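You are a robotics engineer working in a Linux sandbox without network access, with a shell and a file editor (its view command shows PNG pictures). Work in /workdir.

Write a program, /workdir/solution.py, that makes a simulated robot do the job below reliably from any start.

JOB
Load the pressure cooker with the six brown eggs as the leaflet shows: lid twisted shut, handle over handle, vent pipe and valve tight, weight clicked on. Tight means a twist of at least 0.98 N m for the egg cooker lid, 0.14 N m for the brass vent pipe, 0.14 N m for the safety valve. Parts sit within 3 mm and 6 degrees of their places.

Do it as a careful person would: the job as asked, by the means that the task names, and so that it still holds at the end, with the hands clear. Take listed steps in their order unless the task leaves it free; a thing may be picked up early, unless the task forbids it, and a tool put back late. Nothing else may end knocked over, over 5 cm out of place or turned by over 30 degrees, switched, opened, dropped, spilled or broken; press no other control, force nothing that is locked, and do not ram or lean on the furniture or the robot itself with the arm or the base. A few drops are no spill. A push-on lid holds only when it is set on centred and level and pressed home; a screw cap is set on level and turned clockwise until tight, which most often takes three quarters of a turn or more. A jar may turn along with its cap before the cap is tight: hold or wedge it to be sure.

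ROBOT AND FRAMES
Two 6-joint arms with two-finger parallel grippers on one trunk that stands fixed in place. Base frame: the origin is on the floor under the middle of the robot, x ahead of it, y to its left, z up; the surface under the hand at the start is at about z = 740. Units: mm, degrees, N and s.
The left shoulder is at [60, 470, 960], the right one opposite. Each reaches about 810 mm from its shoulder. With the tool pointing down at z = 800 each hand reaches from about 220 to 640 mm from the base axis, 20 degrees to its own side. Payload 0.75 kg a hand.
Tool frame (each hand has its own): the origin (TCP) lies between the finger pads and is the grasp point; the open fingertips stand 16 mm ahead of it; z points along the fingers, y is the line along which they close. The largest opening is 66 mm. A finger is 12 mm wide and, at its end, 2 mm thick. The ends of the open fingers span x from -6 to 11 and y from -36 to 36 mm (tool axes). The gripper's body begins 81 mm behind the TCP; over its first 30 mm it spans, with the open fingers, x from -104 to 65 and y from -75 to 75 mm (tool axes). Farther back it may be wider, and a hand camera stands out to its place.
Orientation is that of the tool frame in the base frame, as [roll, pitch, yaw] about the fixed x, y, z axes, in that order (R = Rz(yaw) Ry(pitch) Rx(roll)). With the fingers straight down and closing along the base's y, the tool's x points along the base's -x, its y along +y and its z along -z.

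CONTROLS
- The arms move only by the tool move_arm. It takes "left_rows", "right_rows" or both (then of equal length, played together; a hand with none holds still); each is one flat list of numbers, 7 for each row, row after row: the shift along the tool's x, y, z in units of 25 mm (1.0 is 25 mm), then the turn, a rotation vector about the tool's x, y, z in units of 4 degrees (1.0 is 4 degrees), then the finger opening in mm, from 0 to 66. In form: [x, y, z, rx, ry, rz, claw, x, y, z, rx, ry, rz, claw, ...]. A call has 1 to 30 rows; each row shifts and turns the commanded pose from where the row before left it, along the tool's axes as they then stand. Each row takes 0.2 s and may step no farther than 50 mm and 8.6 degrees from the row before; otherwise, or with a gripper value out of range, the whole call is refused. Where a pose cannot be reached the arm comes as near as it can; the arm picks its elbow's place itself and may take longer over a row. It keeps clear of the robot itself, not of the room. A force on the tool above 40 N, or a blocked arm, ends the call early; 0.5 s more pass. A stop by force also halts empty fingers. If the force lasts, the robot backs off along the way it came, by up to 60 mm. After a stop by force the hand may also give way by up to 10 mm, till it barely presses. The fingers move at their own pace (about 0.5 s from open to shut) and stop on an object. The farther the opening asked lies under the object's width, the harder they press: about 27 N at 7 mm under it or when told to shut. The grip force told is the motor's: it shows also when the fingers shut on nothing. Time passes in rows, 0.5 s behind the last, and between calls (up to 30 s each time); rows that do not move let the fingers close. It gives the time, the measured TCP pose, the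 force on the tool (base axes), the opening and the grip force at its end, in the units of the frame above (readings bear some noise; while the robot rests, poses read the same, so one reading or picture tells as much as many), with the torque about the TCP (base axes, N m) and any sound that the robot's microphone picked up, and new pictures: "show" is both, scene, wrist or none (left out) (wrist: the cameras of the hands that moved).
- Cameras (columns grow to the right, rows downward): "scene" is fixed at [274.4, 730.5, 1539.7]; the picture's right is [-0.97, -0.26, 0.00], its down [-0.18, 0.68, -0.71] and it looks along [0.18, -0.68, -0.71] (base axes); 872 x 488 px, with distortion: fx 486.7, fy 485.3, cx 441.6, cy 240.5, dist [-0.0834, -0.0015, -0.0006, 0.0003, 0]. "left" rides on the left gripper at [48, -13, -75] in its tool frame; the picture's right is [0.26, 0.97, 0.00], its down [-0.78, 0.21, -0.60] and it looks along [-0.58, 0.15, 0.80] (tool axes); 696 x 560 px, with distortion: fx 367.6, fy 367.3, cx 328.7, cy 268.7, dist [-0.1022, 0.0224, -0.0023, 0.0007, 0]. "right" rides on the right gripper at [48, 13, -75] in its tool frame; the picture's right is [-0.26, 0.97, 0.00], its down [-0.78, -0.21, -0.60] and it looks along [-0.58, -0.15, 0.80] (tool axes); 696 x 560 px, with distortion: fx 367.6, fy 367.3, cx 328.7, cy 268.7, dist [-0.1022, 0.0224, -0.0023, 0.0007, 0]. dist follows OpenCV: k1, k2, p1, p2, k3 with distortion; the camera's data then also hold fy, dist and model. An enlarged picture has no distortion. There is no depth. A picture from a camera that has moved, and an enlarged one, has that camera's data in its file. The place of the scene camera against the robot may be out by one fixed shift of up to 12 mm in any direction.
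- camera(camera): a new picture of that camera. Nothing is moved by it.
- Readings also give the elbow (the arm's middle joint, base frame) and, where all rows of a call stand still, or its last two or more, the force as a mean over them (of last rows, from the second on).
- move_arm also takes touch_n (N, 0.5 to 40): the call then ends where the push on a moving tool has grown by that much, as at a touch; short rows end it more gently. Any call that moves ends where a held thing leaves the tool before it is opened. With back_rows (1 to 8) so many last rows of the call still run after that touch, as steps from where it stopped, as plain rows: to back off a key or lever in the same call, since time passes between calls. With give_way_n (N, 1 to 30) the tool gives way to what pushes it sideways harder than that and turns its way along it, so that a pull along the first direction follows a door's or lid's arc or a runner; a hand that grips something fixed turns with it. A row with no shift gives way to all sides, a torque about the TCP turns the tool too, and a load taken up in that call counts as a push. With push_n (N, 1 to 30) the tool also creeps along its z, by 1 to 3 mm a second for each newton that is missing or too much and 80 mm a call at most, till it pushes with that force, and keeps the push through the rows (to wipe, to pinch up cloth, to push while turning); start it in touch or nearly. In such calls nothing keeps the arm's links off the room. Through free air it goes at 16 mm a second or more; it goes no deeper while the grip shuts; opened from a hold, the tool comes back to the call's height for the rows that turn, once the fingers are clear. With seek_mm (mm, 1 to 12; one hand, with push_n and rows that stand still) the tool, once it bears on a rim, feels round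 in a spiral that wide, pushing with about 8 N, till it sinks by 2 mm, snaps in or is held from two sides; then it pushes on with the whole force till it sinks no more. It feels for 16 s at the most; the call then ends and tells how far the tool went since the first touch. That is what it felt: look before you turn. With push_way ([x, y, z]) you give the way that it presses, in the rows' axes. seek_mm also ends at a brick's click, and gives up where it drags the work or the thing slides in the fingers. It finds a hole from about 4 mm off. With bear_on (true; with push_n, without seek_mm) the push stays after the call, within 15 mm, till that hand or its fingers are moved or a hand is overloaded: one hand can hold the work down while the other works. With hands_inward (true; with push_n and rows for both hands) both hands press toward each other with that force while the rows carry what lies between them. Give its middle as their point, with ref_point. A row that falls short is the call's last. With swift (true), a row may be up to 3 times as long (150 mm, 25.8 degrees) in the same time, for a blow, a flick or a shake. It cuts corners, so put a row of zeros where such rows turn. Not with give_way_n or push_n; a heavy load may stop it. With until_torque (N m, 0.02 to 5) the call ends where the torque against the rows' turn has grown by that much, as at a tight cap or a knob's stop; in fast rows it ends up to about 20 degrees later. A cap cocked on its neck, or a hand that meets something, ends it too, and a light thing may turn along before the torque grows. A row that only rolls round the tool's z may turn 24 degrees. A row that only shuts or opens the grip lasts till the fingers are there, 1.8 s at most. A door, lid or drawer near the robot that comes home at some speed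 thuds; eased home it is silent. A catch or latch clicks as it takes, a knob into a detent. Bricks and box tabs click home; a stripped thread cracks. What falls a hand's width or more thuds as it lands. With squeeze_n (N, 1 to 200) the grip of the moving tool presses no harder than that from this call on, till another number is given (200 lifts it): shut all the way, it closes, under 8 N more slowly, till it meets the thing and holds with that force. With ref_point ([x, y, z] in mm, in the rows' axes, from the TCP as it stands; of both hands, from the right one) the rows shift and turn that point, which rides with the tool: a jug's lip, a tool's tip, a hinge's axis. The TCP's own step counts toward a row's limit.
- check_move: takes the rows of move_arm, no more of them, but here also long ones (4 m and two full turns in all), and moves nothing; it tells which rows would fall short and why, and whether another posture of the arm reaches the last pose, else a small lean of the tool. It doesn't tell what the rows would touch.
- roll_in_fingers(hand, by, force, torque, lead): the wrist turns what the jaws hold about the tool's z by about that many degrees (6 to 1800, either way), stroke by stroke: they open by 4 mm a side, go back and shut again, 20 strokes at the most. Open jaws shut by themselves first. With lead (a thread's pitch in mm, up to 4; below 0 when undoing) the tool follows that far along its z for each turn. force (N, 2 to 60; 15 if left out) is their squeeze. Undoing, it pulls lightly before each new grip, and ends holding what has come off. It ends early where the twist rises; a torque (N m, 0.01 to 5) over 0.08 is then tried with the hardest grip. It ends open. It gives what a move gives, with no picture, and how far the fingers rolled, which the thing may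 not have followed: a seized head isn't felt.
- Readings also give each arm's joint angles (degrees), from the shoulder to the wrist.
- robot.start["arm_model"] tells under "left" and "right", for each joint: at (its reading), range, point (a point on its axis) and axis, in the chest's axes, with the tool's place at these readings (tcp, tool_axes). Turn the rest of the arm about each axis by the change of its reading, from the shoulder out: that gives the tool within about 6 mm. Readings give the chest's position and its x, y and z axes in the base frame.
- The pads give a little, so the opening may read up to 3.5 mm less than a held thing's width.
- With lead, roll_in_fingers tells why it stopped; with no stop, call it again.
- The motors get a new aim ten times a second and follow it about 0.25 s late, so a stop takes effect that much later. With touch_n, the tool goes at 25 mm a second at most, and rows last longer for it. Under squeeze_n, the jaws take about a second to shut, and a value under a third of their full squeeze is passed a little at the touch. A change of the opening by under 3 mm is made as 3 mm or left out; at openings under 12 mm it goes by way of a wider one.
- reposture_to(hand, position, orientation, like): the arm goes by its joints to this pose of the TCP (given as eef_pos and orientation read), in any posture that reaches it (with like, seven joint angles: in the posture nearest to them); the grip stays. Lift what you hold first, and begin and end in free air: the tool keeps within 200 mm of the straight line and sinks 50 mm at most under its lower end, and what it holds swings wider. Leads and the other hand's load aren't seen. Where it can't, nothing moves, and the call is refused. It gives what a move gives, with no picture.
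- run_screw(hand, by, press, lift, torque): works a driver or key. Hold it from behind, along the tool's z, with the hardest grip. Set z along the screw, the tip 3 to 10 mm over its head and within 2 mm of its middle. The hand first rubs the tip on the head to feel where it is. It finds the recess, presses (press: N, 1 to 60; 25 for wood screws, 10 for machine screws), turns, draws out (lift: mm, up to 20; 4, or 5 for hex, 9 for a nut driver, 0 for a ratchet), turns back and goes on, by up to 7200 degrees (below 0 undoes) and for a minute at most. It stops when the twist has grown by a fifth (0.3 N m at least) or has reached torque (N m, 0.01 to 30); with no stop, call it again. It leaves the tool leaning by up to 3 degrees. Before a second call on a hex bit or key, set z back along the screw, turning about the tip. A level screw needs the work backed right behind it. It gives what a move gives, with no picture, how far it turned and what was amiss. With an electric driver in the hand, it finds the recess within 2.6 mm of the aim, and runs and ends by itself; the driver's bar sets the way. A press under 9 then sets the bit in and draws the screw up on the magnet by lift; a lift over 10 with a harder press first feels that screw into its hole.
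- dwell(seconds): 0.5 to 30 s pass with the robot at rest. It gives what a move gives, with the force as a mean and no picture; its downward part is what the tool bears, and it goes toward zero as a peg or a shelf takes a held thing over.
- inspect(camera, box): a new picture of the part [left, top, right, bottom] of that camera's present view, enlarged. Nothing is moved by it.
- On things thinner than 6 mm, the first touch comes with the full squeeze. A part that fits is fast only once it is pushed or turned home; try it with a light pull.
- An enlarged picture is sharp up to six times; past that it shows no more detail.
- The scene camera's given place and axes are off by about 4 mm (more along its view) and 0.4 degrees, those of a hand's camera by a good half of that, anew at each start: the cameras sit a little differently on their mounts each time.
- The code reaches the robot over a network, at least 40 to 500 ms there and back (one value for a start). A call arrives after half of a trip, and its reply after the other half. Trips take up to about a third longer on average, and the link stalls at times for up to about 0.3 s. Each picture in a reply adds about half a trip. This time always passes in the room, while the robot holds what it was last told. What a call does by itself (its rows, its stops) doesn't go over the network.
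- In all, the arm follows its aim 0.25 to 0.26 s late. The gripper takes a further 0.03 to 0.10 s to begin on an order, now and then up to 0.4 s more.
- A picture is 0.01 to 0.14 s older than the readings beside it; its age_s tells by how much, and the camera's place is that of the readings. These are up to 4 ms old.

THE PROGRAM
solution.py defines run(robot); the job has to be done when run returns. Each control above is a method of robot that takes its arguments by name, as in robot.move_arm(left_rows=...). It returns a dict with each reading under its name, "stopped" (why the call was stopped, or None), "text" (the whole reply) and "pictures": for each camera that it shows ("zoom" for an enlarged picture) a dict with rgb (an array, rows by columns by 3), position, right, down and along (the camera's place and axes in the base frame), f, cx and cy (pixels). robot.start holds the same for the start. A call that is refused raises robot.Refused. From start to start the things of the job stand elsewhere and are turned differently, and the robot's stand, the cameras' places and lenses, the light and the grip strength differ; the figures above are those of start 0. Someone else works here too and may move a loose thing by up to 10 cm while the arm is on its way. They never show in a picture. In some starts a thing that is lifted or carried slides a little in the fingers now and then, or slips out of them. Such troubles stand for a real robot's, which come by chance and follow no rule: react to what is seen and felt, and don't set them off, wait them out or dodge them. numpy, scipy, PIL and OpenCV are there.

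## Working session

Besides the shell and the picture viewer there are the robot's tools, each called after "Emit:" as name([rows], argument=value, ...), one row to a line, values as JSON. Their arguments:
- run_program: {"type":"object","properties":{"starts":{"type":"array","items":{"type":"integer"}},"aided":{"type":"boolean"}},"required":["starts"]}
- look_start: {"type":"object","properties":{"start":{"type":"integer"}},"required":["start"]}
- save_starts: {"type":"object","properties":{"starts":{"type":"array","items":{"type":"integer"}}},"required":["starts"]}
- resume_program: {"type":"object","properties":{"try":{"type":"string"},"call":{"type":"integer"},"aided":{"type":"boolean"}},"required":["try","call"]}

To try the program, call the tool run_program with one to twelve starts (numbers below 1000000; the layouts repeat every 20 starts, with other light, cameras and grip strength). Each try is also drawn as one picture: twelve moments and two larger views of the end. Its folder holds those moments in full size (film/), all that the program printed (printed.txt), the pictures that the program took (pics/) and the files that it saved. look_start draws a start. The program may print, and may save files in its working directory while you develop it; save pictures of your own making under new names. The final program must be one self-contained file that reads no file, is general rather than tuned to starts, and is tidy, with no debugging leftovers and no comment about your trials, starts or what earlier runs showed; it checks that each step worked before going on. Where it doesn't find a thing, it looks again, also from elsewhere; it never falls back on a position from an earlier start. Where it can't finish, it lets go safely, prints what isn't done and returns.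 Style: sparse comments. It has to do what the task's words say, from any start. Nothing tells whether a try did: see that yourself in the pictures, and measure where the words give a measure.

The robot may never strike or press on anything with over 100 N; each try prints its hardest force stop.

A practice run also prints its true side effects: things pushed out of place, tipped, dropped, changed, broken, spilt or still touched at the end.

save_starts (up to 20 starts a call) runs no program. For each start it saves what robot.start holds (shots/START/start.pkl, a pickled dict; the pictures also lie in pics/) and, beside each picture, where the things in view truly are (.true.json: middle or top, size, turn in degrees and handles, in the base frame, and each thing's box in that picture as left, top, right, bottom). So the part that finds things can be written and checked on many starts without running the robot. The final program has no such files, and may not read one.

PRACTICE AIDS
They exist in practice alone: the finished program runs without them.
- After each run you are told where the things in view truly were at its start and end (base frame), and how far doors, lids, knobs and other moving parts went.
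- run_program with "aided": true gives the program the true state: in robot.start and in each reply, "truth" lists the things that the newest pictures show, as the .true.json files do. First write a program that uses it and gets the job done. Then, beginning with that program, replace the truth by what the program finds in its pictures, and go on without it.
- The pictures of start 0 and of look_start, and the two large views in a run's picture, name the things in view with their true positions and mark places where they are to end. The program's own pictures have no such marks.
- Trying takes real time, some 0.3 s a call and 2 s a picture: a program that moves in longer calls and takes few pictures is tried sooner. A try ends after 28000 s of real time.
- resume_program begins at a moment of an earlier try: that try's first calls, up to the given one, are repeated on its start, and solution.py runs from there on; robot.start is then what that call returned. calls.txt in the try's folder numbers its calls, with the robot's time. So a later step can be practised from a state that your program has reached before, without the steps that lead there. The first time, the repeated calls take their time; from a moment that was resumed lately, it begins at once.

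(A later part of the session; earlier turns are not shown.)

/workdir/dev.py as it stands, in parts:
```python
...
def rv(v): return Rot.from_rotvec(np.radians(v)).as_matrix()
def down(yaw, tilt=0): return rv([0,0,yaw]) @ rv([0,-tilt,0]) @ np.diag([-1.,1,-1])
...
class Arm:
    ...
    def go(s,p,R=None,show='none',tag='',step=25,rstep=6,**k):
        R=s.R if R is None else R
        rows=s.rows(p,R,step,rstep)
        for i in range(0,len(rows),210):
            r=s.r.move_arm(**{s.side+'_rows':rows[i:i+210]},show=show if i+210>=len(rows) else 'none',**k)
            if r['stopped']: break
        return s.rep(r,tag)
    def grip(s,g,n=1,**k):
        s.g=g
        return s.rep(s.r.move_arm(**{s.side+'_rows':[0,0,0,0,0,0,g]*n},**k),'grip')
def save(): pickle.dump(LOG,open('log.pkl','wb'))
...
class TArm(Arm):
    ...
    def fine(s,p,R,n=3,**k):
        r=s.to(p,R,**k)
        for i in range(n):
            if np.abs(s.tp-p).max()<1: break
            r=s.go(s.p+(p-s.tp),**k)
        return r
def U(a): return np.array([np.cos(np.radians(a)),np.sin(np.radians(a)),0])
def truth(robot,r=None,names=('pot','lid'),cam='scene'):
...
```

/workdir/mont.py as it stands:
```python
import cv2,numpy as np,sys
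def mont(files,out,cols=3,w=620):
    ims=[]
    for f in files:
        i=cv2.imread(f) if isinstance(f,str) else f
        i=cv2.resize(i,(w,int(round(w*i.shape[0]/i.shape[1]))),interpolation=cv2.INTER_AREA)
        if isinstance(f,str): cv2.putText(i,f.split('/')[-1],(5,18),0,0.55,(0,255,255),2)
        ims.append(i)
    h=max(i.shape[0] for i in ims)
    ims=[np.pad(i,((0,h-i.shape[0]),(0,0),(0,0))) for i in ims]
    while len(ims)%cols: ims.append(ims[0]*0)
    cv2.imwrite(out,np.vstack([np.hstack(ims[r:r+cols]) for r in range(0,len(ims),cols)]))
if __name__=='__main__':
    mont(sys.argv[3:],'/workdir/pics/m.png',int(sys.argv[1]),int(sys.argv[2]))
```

Emit:
resume_program(try="014_start0", call=100, aided=true)

```text
start 0: the program ran to its end; ended at 138 s after 34 calls; force stops 0; side effects: pc lid is still touched; picture: runs/015_start0/film.png
truly, at the start (base frame, mm): egg rack middle [570.0, -275.0, 797.0], turned -90.0 degrees; brown egg middle [433.0, -270.0, 785.0], turned -90.0 degrees; brown egg middle [433.0, -335.0, 785.0], turned -90.0 degrees; brown egg middle [433.0, -400.0, 785.0], turned -90.0 degrees; brown egg middle [371.0, -270.0, 785.0], turned -90.0 degrees; brown egg middle [371.0, -335.0, 785.0], turned -90.0 degrees; brown egg middle [371.0, -400.0, 785.0], turned -90.0 degrees; egg cooker lid middle [502.0, 237.0, 779.0], turned -55.0 degrees; brass vent pipe middle [380.0, 370.0, 777.0], turned -90.0 degrees; safety valve middle [380.0, 305.0, 768.0], turned -90.0 degrees; whistle weight middle [380.0, 240.0, 770.0], turned -90.0 degrees; egg cooker pot middle [508.0, -51.0, 802.0], turned -50.0 degrees; cooker parts board middle [500.0, -20.0, 754.0], turned -90.0 degrees
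truly, at the end (base frame, mm): egg rack middle [570.0, -275.0, 797.0], turned -90.0 degrees; brown egg middle [433.0, -270.0, 785.0], turned -90.0 degrees; brown egg middle [433.0, -335.0, 785.0], turned -90.0 degrees; brown egg middle [433.0, -400.0, 785.0], turned -90.0 degrees; brown egg middle [371.0, -270.0, 785.0], turned -90.0 degrees; brown egg middle [371.0, -335.0, 785.0], turned -90.0 degrees; brown egg middle [371.0, -400.0, 785.0], turned -90.0 degrees; egg cooker lid middle [371.0, 95.0, 876.0], turned -66.0 degrees; brass vent pipe middle [380.0, 370.0, 777.0], turned -90.0 degrees; safety valve middle [380.0, 305.0, 768.0], turned -90.0 degrees; whistle weight middle [376.0, 246.0, 770.0], turned -97.0 degrees; egg cooker pot middle [380.0, 113.0, 811.0], turned -71.0 degrees; cooker parts board middle [500.0, -20.0, 754.0], turned -90.0 degrees
5.4 855.6] [ 0.006 -0.018 -1.   ] []
   TRUTH lid [413.6 144.  869. ] 212.0 tilt 0 [842.0, 896.0] {}
   TRUTH pot [412.8 144.8 802. ] 208.0 tilt 0 [752.0, 852.0] {}
 left 128.9 cmd [295.3  69.7 834.5] err [-1.3 -2.3 13.8] [-1.  -0.4 -0.5] F [0.6, -2.0, 10.5] [0.36, 0.01, 0.11] gap 28.5 15.9 None []
      true [291.4  65.4 855.6] [ 0.006 -0.018 -1.   ] []
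roll left 129.9 cmd [295.3  69.7 834.5] err [-0.8 -0.2 12.9] [-1.1 -0.4 -0.4] F [-3.4, 6.3, 7.7] [-0.2, 0.05, 0.26] gap 27.7 13.9 None []
      true [291.9  67.4 855. ] [-0.024  0.041 -0.999] []
   TRUTH lid [415.1 142.1 869. ] 211.0 tilt 0 [842.0, 896.0] {}
   TRUTH pot [414.6 142.3 802. ] 206.0 tilt 0 [752.0, 852.0] {}
roll left 131.0 cmd [295.3  69.7 834.5] err [-0.6  1.9 11.7] [-0.6 -0.3 -0. ] F [-5.6, 10.7, 7.3] [-0.5, -0.13, 0.36] gap 27.0 14.5 None []
      true [292.2  69.  854. ] [-0.058  0.11  -0.992] []
   TRUTH lid [417.2 138.4 870. ] 209.0 tilt 1 [840.0, 899.0] {}
   TRUTH pot [417.3 139.7 803. ] 204.0 tilt 1 [750.0, 855.0] {}
roll left 132.1 cmd [295.3  69.7 834.5] err [-0.3  1.9 11.2] [-0.6 -0.3  0.5] F [-6.6, 12.1, 7.2] [-0.67, -0.51, 0.4] gap 27.4 15.1 None []
      true [292.3  68.8 853.3] [-0.093  0.171 -0.981] []
   TRUTH lid [420.1 132.6 871. ] 207.0 tilt 2 [836.0, 906.0] {}
   TRUTH pot [421.  135.2 804. ] 202.0 tilt 2 [747.0, 862.0] {}
roll left 133.1 cmd [295.3  69.7 834.5] err [ 0.6  0.8 12.8] [-0.9 -0.5  0.5] F [-6.1, 11.2, 6.2] [-0.73, -0.65, 0.41] gap 27.7 16.9 None []
      true [292.8  67.8 854.3] [-0.122  0.229 -0.966] []
   TRUTH lid [422.6 127.6 873. ] 206.0 tilt 4 [834.0, 912.0] {}
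   TRUTH pot [423.3 132.4 806. ] 201.0 tilt 4 [745.0, 868.0] {}
roll left 134.7 cmd [295.3  69.7 834.5] err [ 0.1  0.1 13.2] [-0.8 -0.7  0.3] F [-4.6, 8.9, 5.9] [-0.75, -0.37, 0.27] gap 28.9 16.4 None []
      true [291.7  66.9 854.7] [-0.149  0.291 -0.945] []
   TRUTH lid [424.  122.7 875. ] 205.0 tilt 6 [828.0, 921.0] {}
   TRUTH pot [424.9 129.8 809. ] 199.0 tilt 6 [741.0, 877.0] {}
roll left 136.3 cmd [295.3  69.7 834.5] err [-1.1 -0.7 13.6] [-0.6 -0.9  0.1] F [-6.6, 11.4, 6.9] [-0.69, -0.73, 0.41] gap 30.4 17.5 None []
      true [290.8  65.6 855.2] [-0.175  0.351 -0.92 ] []
   TRUTH lid [424.4 118.8 876. ] 204.0 tilt 8 [824.0, 928.0] {}
   TRUTH pot [425.9 128.8 811. ] 199.0 tilt 8 [737.0, 884.0] {}
 left 137.4 cmd [295.3  69.7 834.5] err [-1.1 -0.7 13.6] [-0.5 -0.8  0.1] F [-6.0, 11.3, 6.2] [-0.73, -0.77, 0.4] gap 30.4 17.5 None []
      true [290.6  65.9 855.4] [-0.176  0.352 -0.919] []
```

```bash
cd /workdir; cat runs/015_start0/printed.txt | cut -c1-150
```

```text
   TRUTH lid [417.6 132.  869. ] 212.0 tilt 0 [842.0, 896.0] {}
   TRUTH pot [418.  131.2 802. ] 202.0 tilt 0 [752.0, 852.0] {}
 left 104.8 cmd [296.6  69.4 897.7] err [-6.9  4.  -4.6] [ 1.2  0.5 -0.5] F [-0.1, -0.7, -3.2] [0.02, -0.05, 0.08] gap 66.1 0.1 None []
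      true [286.2  71.6 900.1] [-0.01  0.02 -1.  ] []
 left 105.7 cmd [303.7  65.4 902.5] err [-7.4  1.6  4.7] [ 0.3  0.1 -0.7] F [-4.4, 6.0, -2.0] [-0.07, -0.07, 0.08] gap 66.1 0.0 None []
      true [293.2  65.8 914.4] [-0.001  0.004 -1.   ] []
 left 106.6 cmd [303.7  67.1 893.1] err [-4.5 -2.4 11.7] [-0.6 -0.3 -0.8] F [0.2, -1.3, 3.3] [0.06, 0.01, 0.09] gap 66.1 0.1 None []
      true [295.6  63.3 911.8] [ 0.007 -0.009 -1.   ] []
 left 109.5 cmd [295.3  69.7 834.5] err [ 0.9 -0.9 14.1] [-0.5 -0.4 -0.4] F [-0.3, 1.5, 11.9] [0.53, 0.29, 0.17] gap 66.1 0.0 None []
      true [294.3  67.2 855.9] [ 0.007 -0.009 -1.   ] []
   TRUTH lid [418.2 134.4 869. ] 209.0 tilt 0 [842.0, 897.0] {}
   TRUTH pot [417.9 133.8 802. ] 199.0 tilt 0 [752.0, 852.0] {}
grip left 116.3 cmd [295.3  69.7 834.5] err [-1.1 -1.4 13.9] [-0.7 -0.4 -0.6] F [-1.7, 4.3, 9.9] [0.06, 0.12, 0.04] gap 48.6 3.4 None []
      true [292.6  66.2 856.1] [ 0.008 -0.015 -1.   ] []
   TRUTH lid [415.5 140.7 869. ] 214.0 tilt 0 [842.0, 896.0] {}
   TRUTH pot [415.  140.5 802. ] 205.0 tilt 0 [752.0, 852.0] {}
grip left 118.1 cmd [295.3  69.7 834.5] err [-1.1 -1.4 13.9] [-0.7 -0.4 -0.6] F [-1.7, 3.4, 10.8] [0.1, 0.15, 0.02] gap 48.6 3.0 None []
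      true [292.4  66.6 856.1] [ 0.007 -0.013 -1.   ] []
   TRUTH lid [415.5 140.7 869. ] 214.0 tilt 0 [842.0, 896.0] {}
   TRUTH pot [415.  140.5 802. ] 205.0 tilt 0 [752.0, 852.0] {}
grip left 120.0 cmd [295.3  69.7 834.5] err [-1.1 -1.4 13.9] [-0.7 -0.4 -0.6] F [-1.6, 3.8, 10.4] [0.16, 0.15, 0.03] gap 48.6 3.2 None []
      true [292.4  66.7 855.3] [ 0.006 -0.012 -1.   ] []
   TRUTH lid [415.5 140.7 869. ] 214.0 tilt 0 [842.0, 896.0] {}
   TRUTH pot [415.  140.5 802. ] 205.0 tilt 0 [752.0, 852.0] {}
grip left 121.9 cmd [295.3  69.7 834.5] err [-1.1 -1.4 13.9] [-0.7 -0.4 -0.6] F [-1.1, 2.6, 10.6] [0.15, 0.12, 0.08] gap 48.6 3.2 None []
      true [292.4  66.7 855.3] [ 0.006 -0.012 -1.   ] []
   TRUTH lid [415.5 140.7 869. ] 214.0 tilt 0 [842.0, 896.0] {}
   TRUTH pot [415.  140.5 802. ] 205.0 tilt 0 [752.0, 852.0] {}
grip left 124.0 cmd [295.3  69.7 834.5] err [-1.2 -1.8 13.8] [-0.8 -0.3 -0.5] F [0.0, 0.1, 12.0] [0.32, 0.3, 0.09] gap 38.4 3.9 None []
      true [292.3  66.3 855.3] [ 0.006 -0.014 -1.   ] []
   TRUTH lid [413.5 143.7 869. ] 214.0 tilt 0 [842.0, 896.0] {}
   TRUTH pot [414.2 143.  802. ] 207.0 tilt 0 [752.0, 852.0] {}
grip left 125.9 cmd [295.3  69.7 834.5] err [-1.3 -2.3 13.9] [-0.9 -0.4 -0.6] F [-3.2, 4.9, 8.2] [-0.11, -0.03, 0.1] gap 28.5 8.3 None []
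      true [291.7  65.6 855.6] [ 0.007 -0.017 -1.   ] []
   TRUTH lid [413.6 144.  869. ] 212.0 tilt 0 [842.0, 896.0] {}
   TRUTH pot [412.8 144.8 802. ] 208.0 tilt 0 [752.0, 852.0] {}
grip left 127.8 cmd [295.3  69.7 834.5] err [-1.3 -2.3 13.8] [-0.9 -0.4 -0.6] F [0.5, -2.3, 10.8] [0.34, 0.07, 0.17] gap 28.5 16.1 None []
      true [291.4  65.4 855.6] [ 0.006 -0.018 -1.   ] []
   TRUTH lid [413.6 144.  869. ] 212.0 tilt 0 [842.0, 896.0] {}
   TRUTH pot [412.8 144.8 802. ] 208.0 tilt 0 [752.0, 852.0] {}
 left 128.9 cmd [295.3  69.7 834.5] err [-1.3 -2.3 13.8] [-1.  -0.4 -0.5] F [0.6, -2.0, 10.5] [0.36, 0.01, 0.11] gap 28.5 15.9 None []
      true [291.4  65.4 855.6] [ 0.006 -0.018 -1.   ] []
roll left 129.9 cmd [295.3  69.7 834.5] err [-0.8 -0.2 12.9] [-1.1 -0.4 -0.4] F [-3.4, 6.3, 7.7] [-0.2, 0.05, 0.26] gap 27.7 13.9 None []
      true [291.9  67.4 855. ] [-0.024  0.041 -0.999] []
   TRUTH lid [415.1 142.1 869. ] 211.0 tilt 0 [842.0, 896.0] {}
   TRUTH pot [414.6 142.3 802. ] 206.0 tilt 0 [752.0, 852.0] {}
roll left 131.0 cmd [295.3  69.7 834.5] err [-0.6  1.9 11.7] [-0.6 -0.3 -0. ] F [-5.6, 10.7, 7.3] [-0.5, -0.13, 0.36] gap 27.0 14.5 None []
      true [292.2  69.  854. ] [-0.058  0.11  -0.992] []
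   TRUTH lid [417.2 138.4 870. ] 209.0 tilt 1 [840.0, 899.0] {}
   TRUTH pot [417.3 139.7 803. ] 204.0 tilt 1 [750.0, 855.0] {}
roll left 132.1 cmd [295.3  69.7 834.5] err [-0.3  1.9 11.2] [-0.6 -0.3  0.5] F [-6.6, 12.1, 7.2] [-0.67, -0.51, 0.4] gap 27.4 15.1 None []
      true [292.3  68.8 853.3] [-0.093  0.171 -0.981] []
   TRUTH lid [420.1 132.6 871. ] 207.0 tilt 2 [836.0, 906.0] {}
   TRUTH pot [421.  135.2 804. ] 202.0 tilt 2 [747.0, 862.0] {}
roll left 133.1 cmd [295.3  69.7 834.5] err [ 0.6  0.8 12.8] [-0.9 -0.5  0.5] F [-6.1, 11.2, 6.2] [-0.73, -0.65, 0.41] gap 27.7 16.9 None []
      true [292.8  67.8 854.3] [-0.122  0.229 -0.966] []
   TRUTH lid [422.6 127.6 873. ] 206.0 tilt 4 [834.0, 912.0] {}
   TRUTH pot [423.3 132.4 806. ] 201.0 tilt 4 [745.0, 868.0] {}
roll left 134.7 cmd [295.3  69.7 834.5] err [ 0.1  0.1 13.2] [-0.8 -0.7  0.3] F [-4.6, 8.9, 5.9] [-0.75, -0.37, 0.27] gap 28.9 16.4 None []
      true [291.7  66.9 854.7] [-0.149  0.291 -0.945] []
   TRUTH lid [424.  122.7 875. ] 205.0 tilt 6 [828.0, 921.0] {}
   TRUTH pot [424.9 129.8 809. ] 199.0 tilt 6 [741.0, 877.0] {}
roll left 136.3 cmd [295.3  69.7 834.5] err [-1.1 -0.7 13.6] [-0.6 -0.9  0.1] F [-6.6, 11.4, 6.9] [-0.69, -0.73, 0.41] gap 30.4 17.5 None []
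      true [290.8  65.6 855.2] [-0.175  0.351 -0.92 ] []
   TRUTH lid [424.4 118.8 876. ] 204.0 tilt 8 [824.0, 928.0] {}
   TRUTH pot [425.9 128.8 811. ] 199.0 tilt 8 [737.0, 884.0] {}
 left 137.4 cmd [295.3  69.7 834.5] err [-1.1 -0.7 13.6] [-0.5 -0.8  0.1] F [-6.0, 11.3, 6.2] [-0.73, -0.77, 0.4] gap 30.4 17.5 None []
      true [290.6  65.9 855.4] [-0.176  0.352 -0.919] []
```

```bash
cd /workdir; ls runs/015_start0/pics | grep left.png; python3 mont.py 3 620 $(ls runs/015_start0/pics/*left.png | tail -5) $(ls runs/015_start0/pics/*scene.png | sed -n 4p)
```

```text
123_left.png
124_left.png
125_left.png
126_left.png
144_left.png
157_left.png
```

View /workdir/pics/m.png

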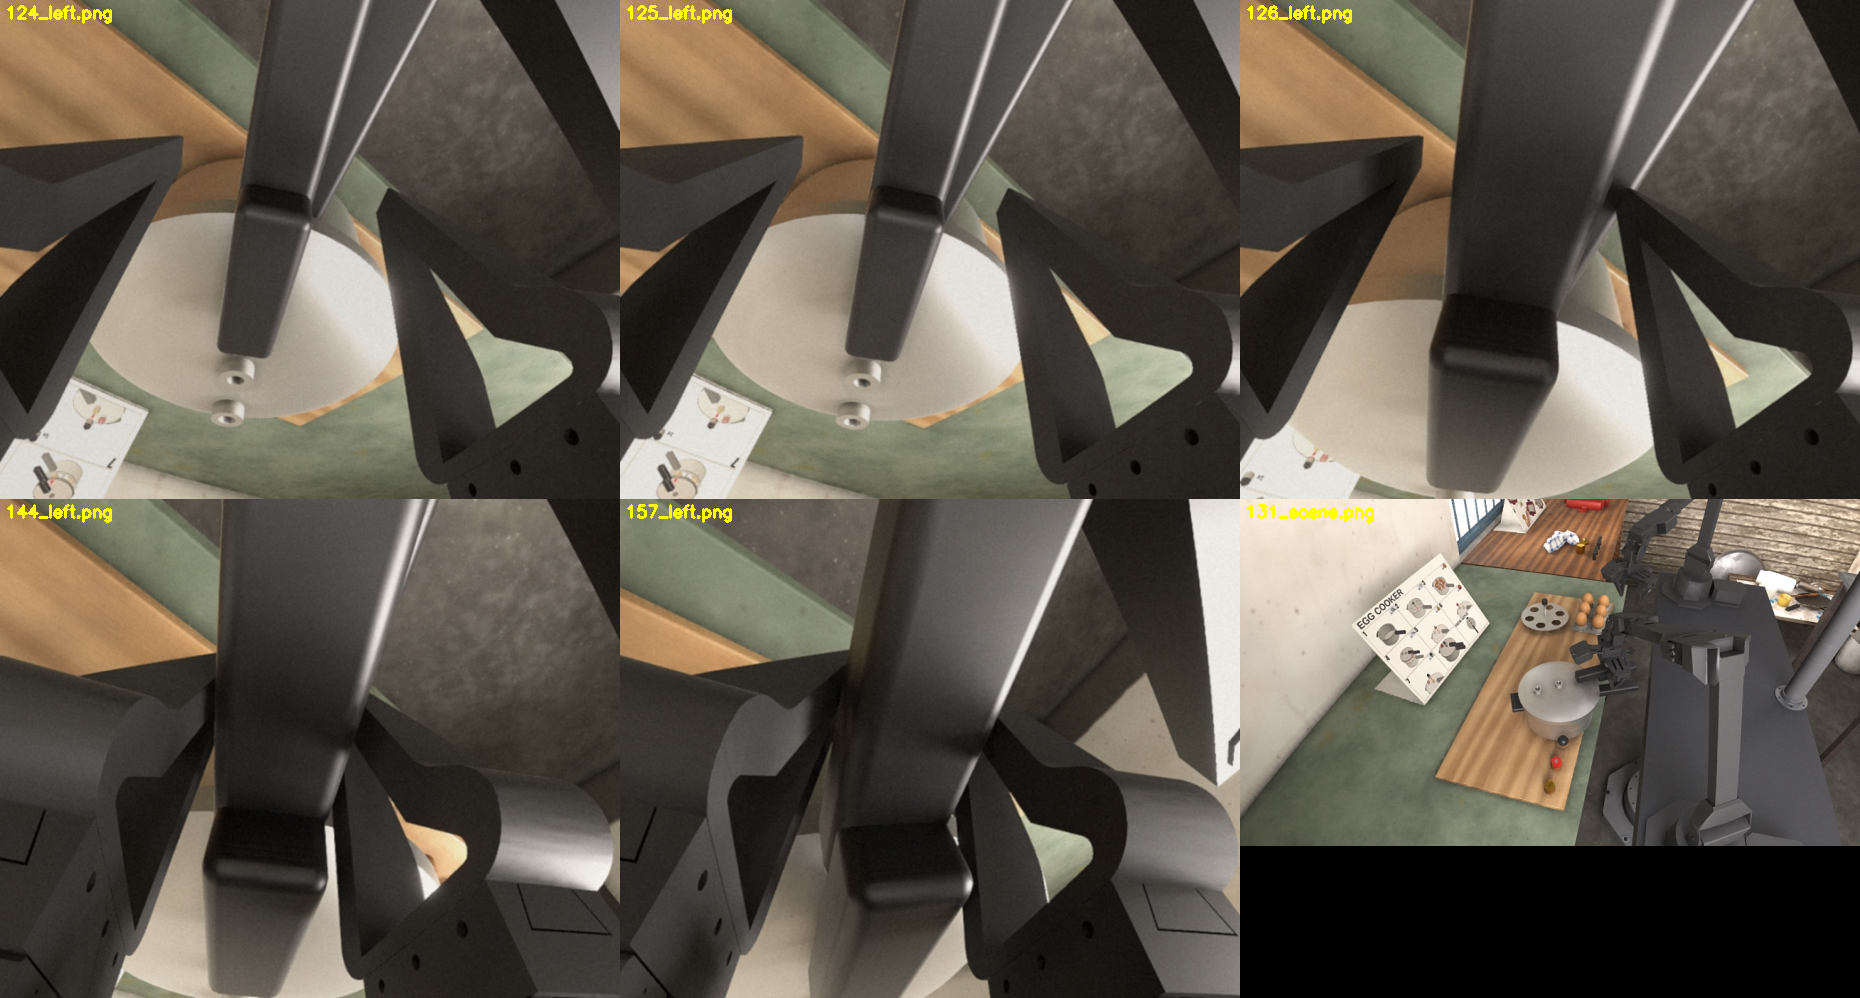

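```bash
cd /workdir; sed -n 100,108p runs/015_start0/calls.txt; cat > solution.py <<'E'
import sys; sys.path.insert(0,'/workdir')
from dev import *
Z=np.array([0,0,1.])
def run(robot):
    L=TArm(robot,'left'); R=TArm(robot,'right')
    t=truth(robot); c,a=t['pot']; c[2]=0; b=t['lid'][1]; m=(a+b)/2
    r=140; s=U(m-90)*5
    L.fine(c+s+U(m)*r+905*Z,down(m-180),n=1)
    L.go(L.p-40*Z,show='wrist',step=8)
    L.go(L.p-(L.tp[2]-842)*Z,step=5,show='wrist')
    truth(robot)
    for f in (2,3,4,5,7,10,16):
        L.grip(0,5,squeeze_n=f); truth(robot)
    L.go(L.p,show='both')
    for i in range(4):
        L.go(L.p,L.R@rv([4,0,0]),tag='roll'); truth(robot)
    L.go(L.p,show='both')
    save()
E
```

```text
100 103.4 s camera
101 103.6 s camera
102 104.8 s move_arm
103 105.7 s move_arm
104 106.6 s move_arm
105 109.5 s move_arm
106 109.7 s camera
107 116.3 s move_arm
108 116.4 s camera
```

Emit:
resume_program(try="014_start0", call=100, aided=true)

```text
start 0: the program ran to its end; ended at 136 s after 30 calls; force stops 0; side effects: pc pot is still touched; pc lid is still touched; picture: runs/016_start0/film.png
truly, at the start (base frame, mm): egg rack middle [570.0, -275.0, 797.0], turned -90.0 degrees; brown egg middle [433.0, -270.0, 785.0], turned -90.0 degrees; brown egg middle [433.0, -335.0, 785.0], turned -90.0 degrees; brown egg middle [433.0, -400.0, 785.0], turned -90.0 degrees; brown egg middle [371.0, -270.0, 785.0], turned -90.0 degrees; brown egg middle [371.0, -335.0, 785.0], turned -90.0 degrees; brown egg middle [371.0, -400.0, 785.0], turned -90.0 degrees; egg cooker lid middle [502.0, 237.0, 779.0], turned -55.0 degrees; brass vent pipe middle [380.0, 370.0, 777.0], turned -90.0 degrees; safety valve middle [380.0, 305.0, 768.0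], turned -90.0 degrees; whistle weight middle [380.0, 240.0, 770.0], turned -90.0 degrees; egg cooker pot middle [508.0, -51.0, 802.0], turned -50.0 degrees; cooker parts board middle [500.0, -20.0, 754.0], turned -90.0 degrees
truly, at the end (base frame, mm): egg rack middle [570.0, -275.0, 797.0], turned -90.0 degrees; brown egg middle [433.0, -270.0, 785.0], turned -90.0 degrees; brown egg middle [433.0, -335.0, 785.0], turned -90.0 degrees; brown egg middle [433.0, -400.0, 785.0], turned -90.0 degrees; brown egg middle [371.0, -270.0, 785.0], turned -90.0 degrees; brown egg middle [371.0, -335.0, 785.0], turned -90.0 degrees; brown egg middle [371.0, -400.0, 785.0], turned -90.0 degrees; egg cooker lid middle [334.0, 119.0, 871.0], turned -45.0 degrees; brass vent pipe middle [380.0, 370.0, 777.0], turned -90.0 degrees; safety valve middle [380.0, 305.0, 768.0], turned -90.0 degrees; whistle weight middle [359.0, 265.0, 770.0], turned -131.0 degrees; egg cooker pot middle [349.0, 129.0, 805.0], turned -49.0 degrees; cooker parts board middle [500.0, -20.0, 754.0], turned -90.0 degrees
51.8] [ 0.012 -0.026 -1.   ] []
   TRUTH lid [387.1 157.6 870. ] 224.0 tilt 4 [829.0, 912.0] {}
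   TRUTH pot [391.7 158.2 803. ] 217.0 tilt 4 [739.0, 868.0] {}
grip left 126.3 cmd [301.4  70.4 824.4] err [-10.7  -8.4  20.1] [-1.6 -0.5 -1.3] F [-4.6, 0.8, 15.9] [0.13, 0.21, 0.29] gap 35.3 8.4 None []
      true [289.2  60.1 851.8] [ 0.012 -0.026 -1.   ] []
   TRUTH lid [386.1 158.6 870. ] 224.0 tilt 4 [829.0, 912.0] {}
   TRUTH pot [391.2 158.9 803. ] 218.0 tilt 4 [739.0, 868.0] {}
grip left 128.7 cmd [301.4  70.4 824.4] err [-10.4  -8.   20.3] [-1.5 -0.4 -1.3] F [-6.2, 4.7, 14.9] [0.07, 0.13, 0.26] gap 33.1 15.7 None []
      true [289.4  60.4 852.6] [ 0.014 -0.025 -1.   ] []
   TRUTH lid [389.5 155.1 871. ] 222.0 tilt 4 [831.0, 910.0] {}
   TRUTH pot [392.7 156.2 804. ] 217.0 tilt 4 [741.0, 867.0] {}
 left 129.7 cmd [301.4  70.4 824.4] err [-10.3  -8.   20.3] [-1.5 -0.4 -1.2] F [-6.3, 4.4, 15.5] [0.09, 0.14, 0.25] gap 33.1 15.6 None []
      true [289.3  60.5 851.7] [ 0.013 -0.024 -1.   ] []
roll left 130.8 cmd [301.4  70.4 824.4] err [-11.4  -6.6  20.9] [-1.  -0.2 -1.2] F [-6.6, 1.9, 20.8] [0.95, 0.24, 0.5] gap 33.4 16.3 None []
      true [288.7  62.1 852.9] [ 0.04  -0.077 -0.996] []
   TRUTH lid [387.8 157.9 870. ] 223.0 tilt 4 [829.0, 911.0] {}
   TRUTH pot [392.7 157.2 803. ] 217.0 tilt 4 [739.0, 868.0] {}
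roll left 131.9 cmd [301.4  70.4 824.4] err [-13.8  -7.2  20.2] [-0.6  0.6 -0.8] F [-8.1, 2.5, 21.3] [1.31, 0.38, 0.56] gap 33.8 18.0 None []
      true [287.   62.  852.4] [ 0.061 -0.13  -0.99 ] []
   TRUTH lid [383.8 157.9 870. ] 223.0 tilt 6 [824.0, 917.0] {}
   TRUTH pot [390.2 158.9 804. ] 218.0 tilt 6 [734.0, 874.0] {}
roll left 133.5 cmd [287.6  63.2 844.6] err [-2.7 -1.4 -0.6] [-0.2  0.1  0.2] F [-9.2, 2.9, 21.7] [1.29, 0.58, 0.63] gap 34.6 17.7 None []
      true [284.9  60.9 851.5] [ 0.091 -0.194 -0.977] []
   TRUTH lid [379.1 159.6 871. ] 224.0 tilt 7 [819.0, 922.0] {}
   TRUTH pot [387.7 159.5 804. ] 219.0 tilt 7 [729.0, 880.0] {}
roll left 135.1 cmd [287.6  63.2 844.6] err [-5.1 -3.1 -1.2] [-0.5  0.4  0.2] F [-9.6, 1.8, 20.3] [1.2, 0.63, 0.73] gap 35.7 17.7 None []
      true [284.3  60.  850.8] [ 0.121 -0.257 -0.959] []
   TRUTH lid [375.4 160.4 871. ] 225.0 tilt 9 [813.0, 928.0] {}
   TRUTH pot [385.6 160.8 805. ] 221.0 tilt 9 [724.0, 886.0] {}
 left 136.2 cmd [287.6  63.2 844.6] err [-5.  -3.3 -1.3] [-0.6  0.4  0.2] F [-9.5, 1.7, 18.3] [1.15, 0.61, 0.76] gap 35.7 17.6 None []
      true [284.5  59.7 850.9] [ 0.122 -0.258 -0.958] []
```

```bash
cd /workdir; cat runs/016_start0/printed.txt | cut -c1-150;  python3 mont.py 2 696 $(ls runs/016_start0/pics/*left.png | tail -4)
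```

```text
   TRUTH lid [417.6 132.  869. ] 212.0 tilt 0 [842.0, 896.0] {}
   TRUTH pot [418.  131.2 802. ] 202.0 tilt 0 [752.0, 852.0] {}
 left 104.8 cmd [294.4  73.8 897.7] err [-6.8  3.6 -4.1] [ 1.1  0.5 -0.7] F [0.0, -0.5, -3.0] [0.01, -0.03, 0.07] gap 66.1 0.1 None []
      true [284.   75.5 900.5] [-0.009  0.018 -1.   ] []
 left 105.6 cmd [301.4  70.4 902.2] err [-6.4  2.1  4.4] [ 0.3  0.2 -0.8] F [-4.1, 5.2, -1.3] [-0.02, -0.07, 0.06] gap 66.1 0.0 None []
      true [291.1  70.4 913.8] [-0.003  0.004 -1.   ] []
 left 107.2 cmd [301.4  70.4 862.2] err [-2.2 -3.3 10.5] [-0.6 -0.2 -0.9] F [0.7, -1.4, 2.9] [0.06, 0.06, 0.02] gap 66.1 0.2 None []
      true [296.3  64.7 879.9] [ 0.006 -0.012 -1.   ] []
 left 109.6 cmd [301.4  70.4 824.4] err [-5.2 -6.4 22.6] [-1.5 -0.4 -1.1] F [-2.6, -0.5, 18.8] [0.69, 0.34, 0.12] gap 66.1 0.0 None []
      true [294.6  62.2 854.4] [ 0.013 -0.026 -1.   ] []
   TRUTH lid [405.7 138.2 870. ] 210.0 tilt 2 [836.0, 904.0] {}
   TRUTH pot [408.3 139.4 803. ] 201.0 tilt 2 [746.0, 860.0] {}
grip left 116.3 cmd [301.4  70.4 824.4] err [-9.3 -9.1 21.2] [-1.9 -0.6 -1.2] F [-4.1, -2.0, 17.0] [0.5, 0.32, 0.14] gap 43.3 4.1 None []
      true [290.5  59.5 853.1] [ 0.015 -0.031 -0.999] []
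   TRUTH lid [391.1 155.6 870. ] 224.0 tilt 3 [832.0, 908.0] {}
   TRUTH pot [394.7 155.8 803. ] 215.0 tilt 3 [742.0, 864.0] {}
grip left 118.2 cmd [301.4  70.4 824.4] err [-9.4 -9.2 21. ] [-1.9 -0.6 -1.2] F [-3.2, -2.0, 15.8] [0.45, 0.31, 0.2] gap 43.3 3.9 None []
      true [289.6  59.3 852.6] [ 0.015 -0.031 -0.999] []
   TRUTH lid [390.1 155.6 870. ] 224.0 tilt 3 [832.0, 909.0] {}
   TRUTH pot [394.7 155.8 803. ] 215.0 tilt 3 [741.0, 865.0] {}
grip left 120.1 cmd [301.4  70.4 824.4] err [-9.5 -9.2 20.8] [-1.9 -0.6 -1.2] F [-3.4, -1.6, 15.5] [0.43, 0.3, 0.19] gap 43.3 3.9 None []
      true [289.6  59.3 852.6] [ 0.015 -0.031 -0.999] []
   TRUTH lid [390.1 155.6 870. ] 224.0 tilt 4 [831.0, 910.0] {}
   TRUTH pot [394.7 155.8 803. ] 215.0 tilt 4 [741.0, 866.0] {}
grip left 122.0 cmd [301.4  70.4 824.4] err [-9.6 -9.3 20.7] [-1.9 -0.6 -1.2] F [-3.7, -1.2, 16.5] [0.44, 0.28, 0.19] gap 43.3 3.5 None []
      true [289.8  59.  852.6] [ 0.016 -0.032 -0.999] []
   TRUTH lid [389.4 156.4 870. ] 225.0 tilt 4 [831.0, 910.0] {}
   TRUTH pot [393.7 155.8 803. ] 215.0 tilt 4 [740.0, 867.0] {}
grip left 124.4 cmd [301.4  70.4 824.4] err [-10.7  -8.4  20.1] [-1.6 -0.5 -1.3] F [-5.0, 1.4, 14.9] [0.3, 0.23, 0.18] gap 37.2 3.9 None []
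      true [289.2  60.1 851.8] [ 0.012 -0.026 -1.   ] []
   TRUTH lid [387.1 157.6 870. ] 224.0 tilt 4 [829.0, 912.0] {}
   TRUTH pot [391.7 158.2 803. ] 217.0 tilt 4 [739.0, 868.0] {}
grip left 126.3 cmd [301.4  70.4 824.4] err [-10.7  -8.4  20.1] [-1.6 -0.5 -1.3] F [-4.6, 0.8, 15.9] [0.13, 0.21, 0.29] gap 35.3 8.4 None []
      true [289.2  60.1 851.8] [ 0.012 -0.026 -1.   ] []
   TRUTH lid [386.1 158.6 870. ] 224.0 tilt 4 [829.0, 912.0] {}
   TRUTH pot [391.2 158.9 803. ] 218.0 tilt 4 [739.0, 868.0] {}
grip left 128.7 cmd [301.4  70.4 824.4] err [-10.4  -8.   20.3] [-1.5 -0.4 -1.3] F [-6.2, 4.7, 14.9] [0.07, 0.13, 0.26] gap 33.1 15.7 None []
      true [289.4  60.4 852.6] [ 0.014 -0.025 -1.   ] []
   TRUTH lid [389.5 155.1 871. ] 222.0 tilt 4 [831.0, 910.0] {}
   TRUTH pot [392.7 156.2 804. ] 217.0 tilt 4 [741.0, 867.0] {}
 left 129.7 cmd [301.4  70.4 824.4] err [-10.3  -8.   20.3] [-1.5 -0.4 -1.2] F [-6.3, 4.4, 15.5] [0.09, 0.14, 0.25] gap 33.1 15.6 None []
      true [289.3  60.5 851.7] [ 0.013 -0.024 -1.   ] []
roll left 130.8 cmd [301.4  70.4 824.4] err [-11.4  -6.6  20.9] [-1.  -0.2 -1.2] F [-6.6, 1.9, 20.8] [0.95, 0.24, 0.5] gap 33.4 16.3 None []
      true [288.7  62.1 852.9] [ 0.04  -0.077 -0.996] []
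   TRUTH lid [387.8 157.9 870. ] 223.0 tilt 4 [829.0, 911.0] {}
   TRUTH pot [392.7 157.2 803. ] 217.0 tilt 4 [739.0, 868.0] {}
roll left 131.9 cmd [301.4  70.4 824.4] err [-13.8  -7.2  20.2] [-0.6  0.6 -0.8] F [-8.1, 2.5, 21.3] [1.31, 0.38, 0.56] gap 33.8 18.0 None []
      true [287.   62.  852.4] [ 0.061 -0.13  -0.99 ] []
   TRUTH lid [383.8 157.9 870. ] 223.0 tilt 6 [824.0, 917.0] {}
   TRUTH pot [390.2 158.9 804. ] 218.0 tilt 6 [734.0, 874.0] {}
roll left 133.5 cmd [287.6  63.2 844.6] err [-2.7 -1.4 -0.6] [-0.2  0.1  0.2] F [-9.2, 2.9, 21.7] [1.29, 0.58, 0.63] gap 34.6 17.7 None []
      true [284.9  60.9 851.5] [ 0.091 -0.194 -0.977] []
   TRUTH lid [379.1 159.6 871. ] 224.0 tilt 7 [819.0, 922.0] {}
   TRUTH pot [387.7 159.5 804. ] 219.0 tilt 7 [729.0, 880.0] {}
roll left 135.1 cmd [287.6  63.2 844.6] err [-5.1 -3.1 -1.2] [-0.5  0.4  0.2] F [-9.6, 1.8, 20.3] [1.2, 0.63, 0.73] gap 35.7 17.7 None []
      true [284.3  60.  850.8] [ 0.121 -0.257 -0.959] []
   TRUTH lid [375.4 160.4 871. ] 225.0 tilt 9 [813.0, 928.0] {}
   TRUTH pot [385.6 160.8 805. ] 221.0 tilt 9 [724.0, 886.0] {}
 left 136.2 cmd [287.6  63.2 844.6] err [-5.  -3.3 -1.3] [-0.6  0.4  0.2] F [-9.5, 1.7, 18.3] [1.15, 0.61, 0.76] gap 35.7 17.6 None []
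      true [284.5  59.7 850.9] [ 0.122 -0.258 -0.958] []
```

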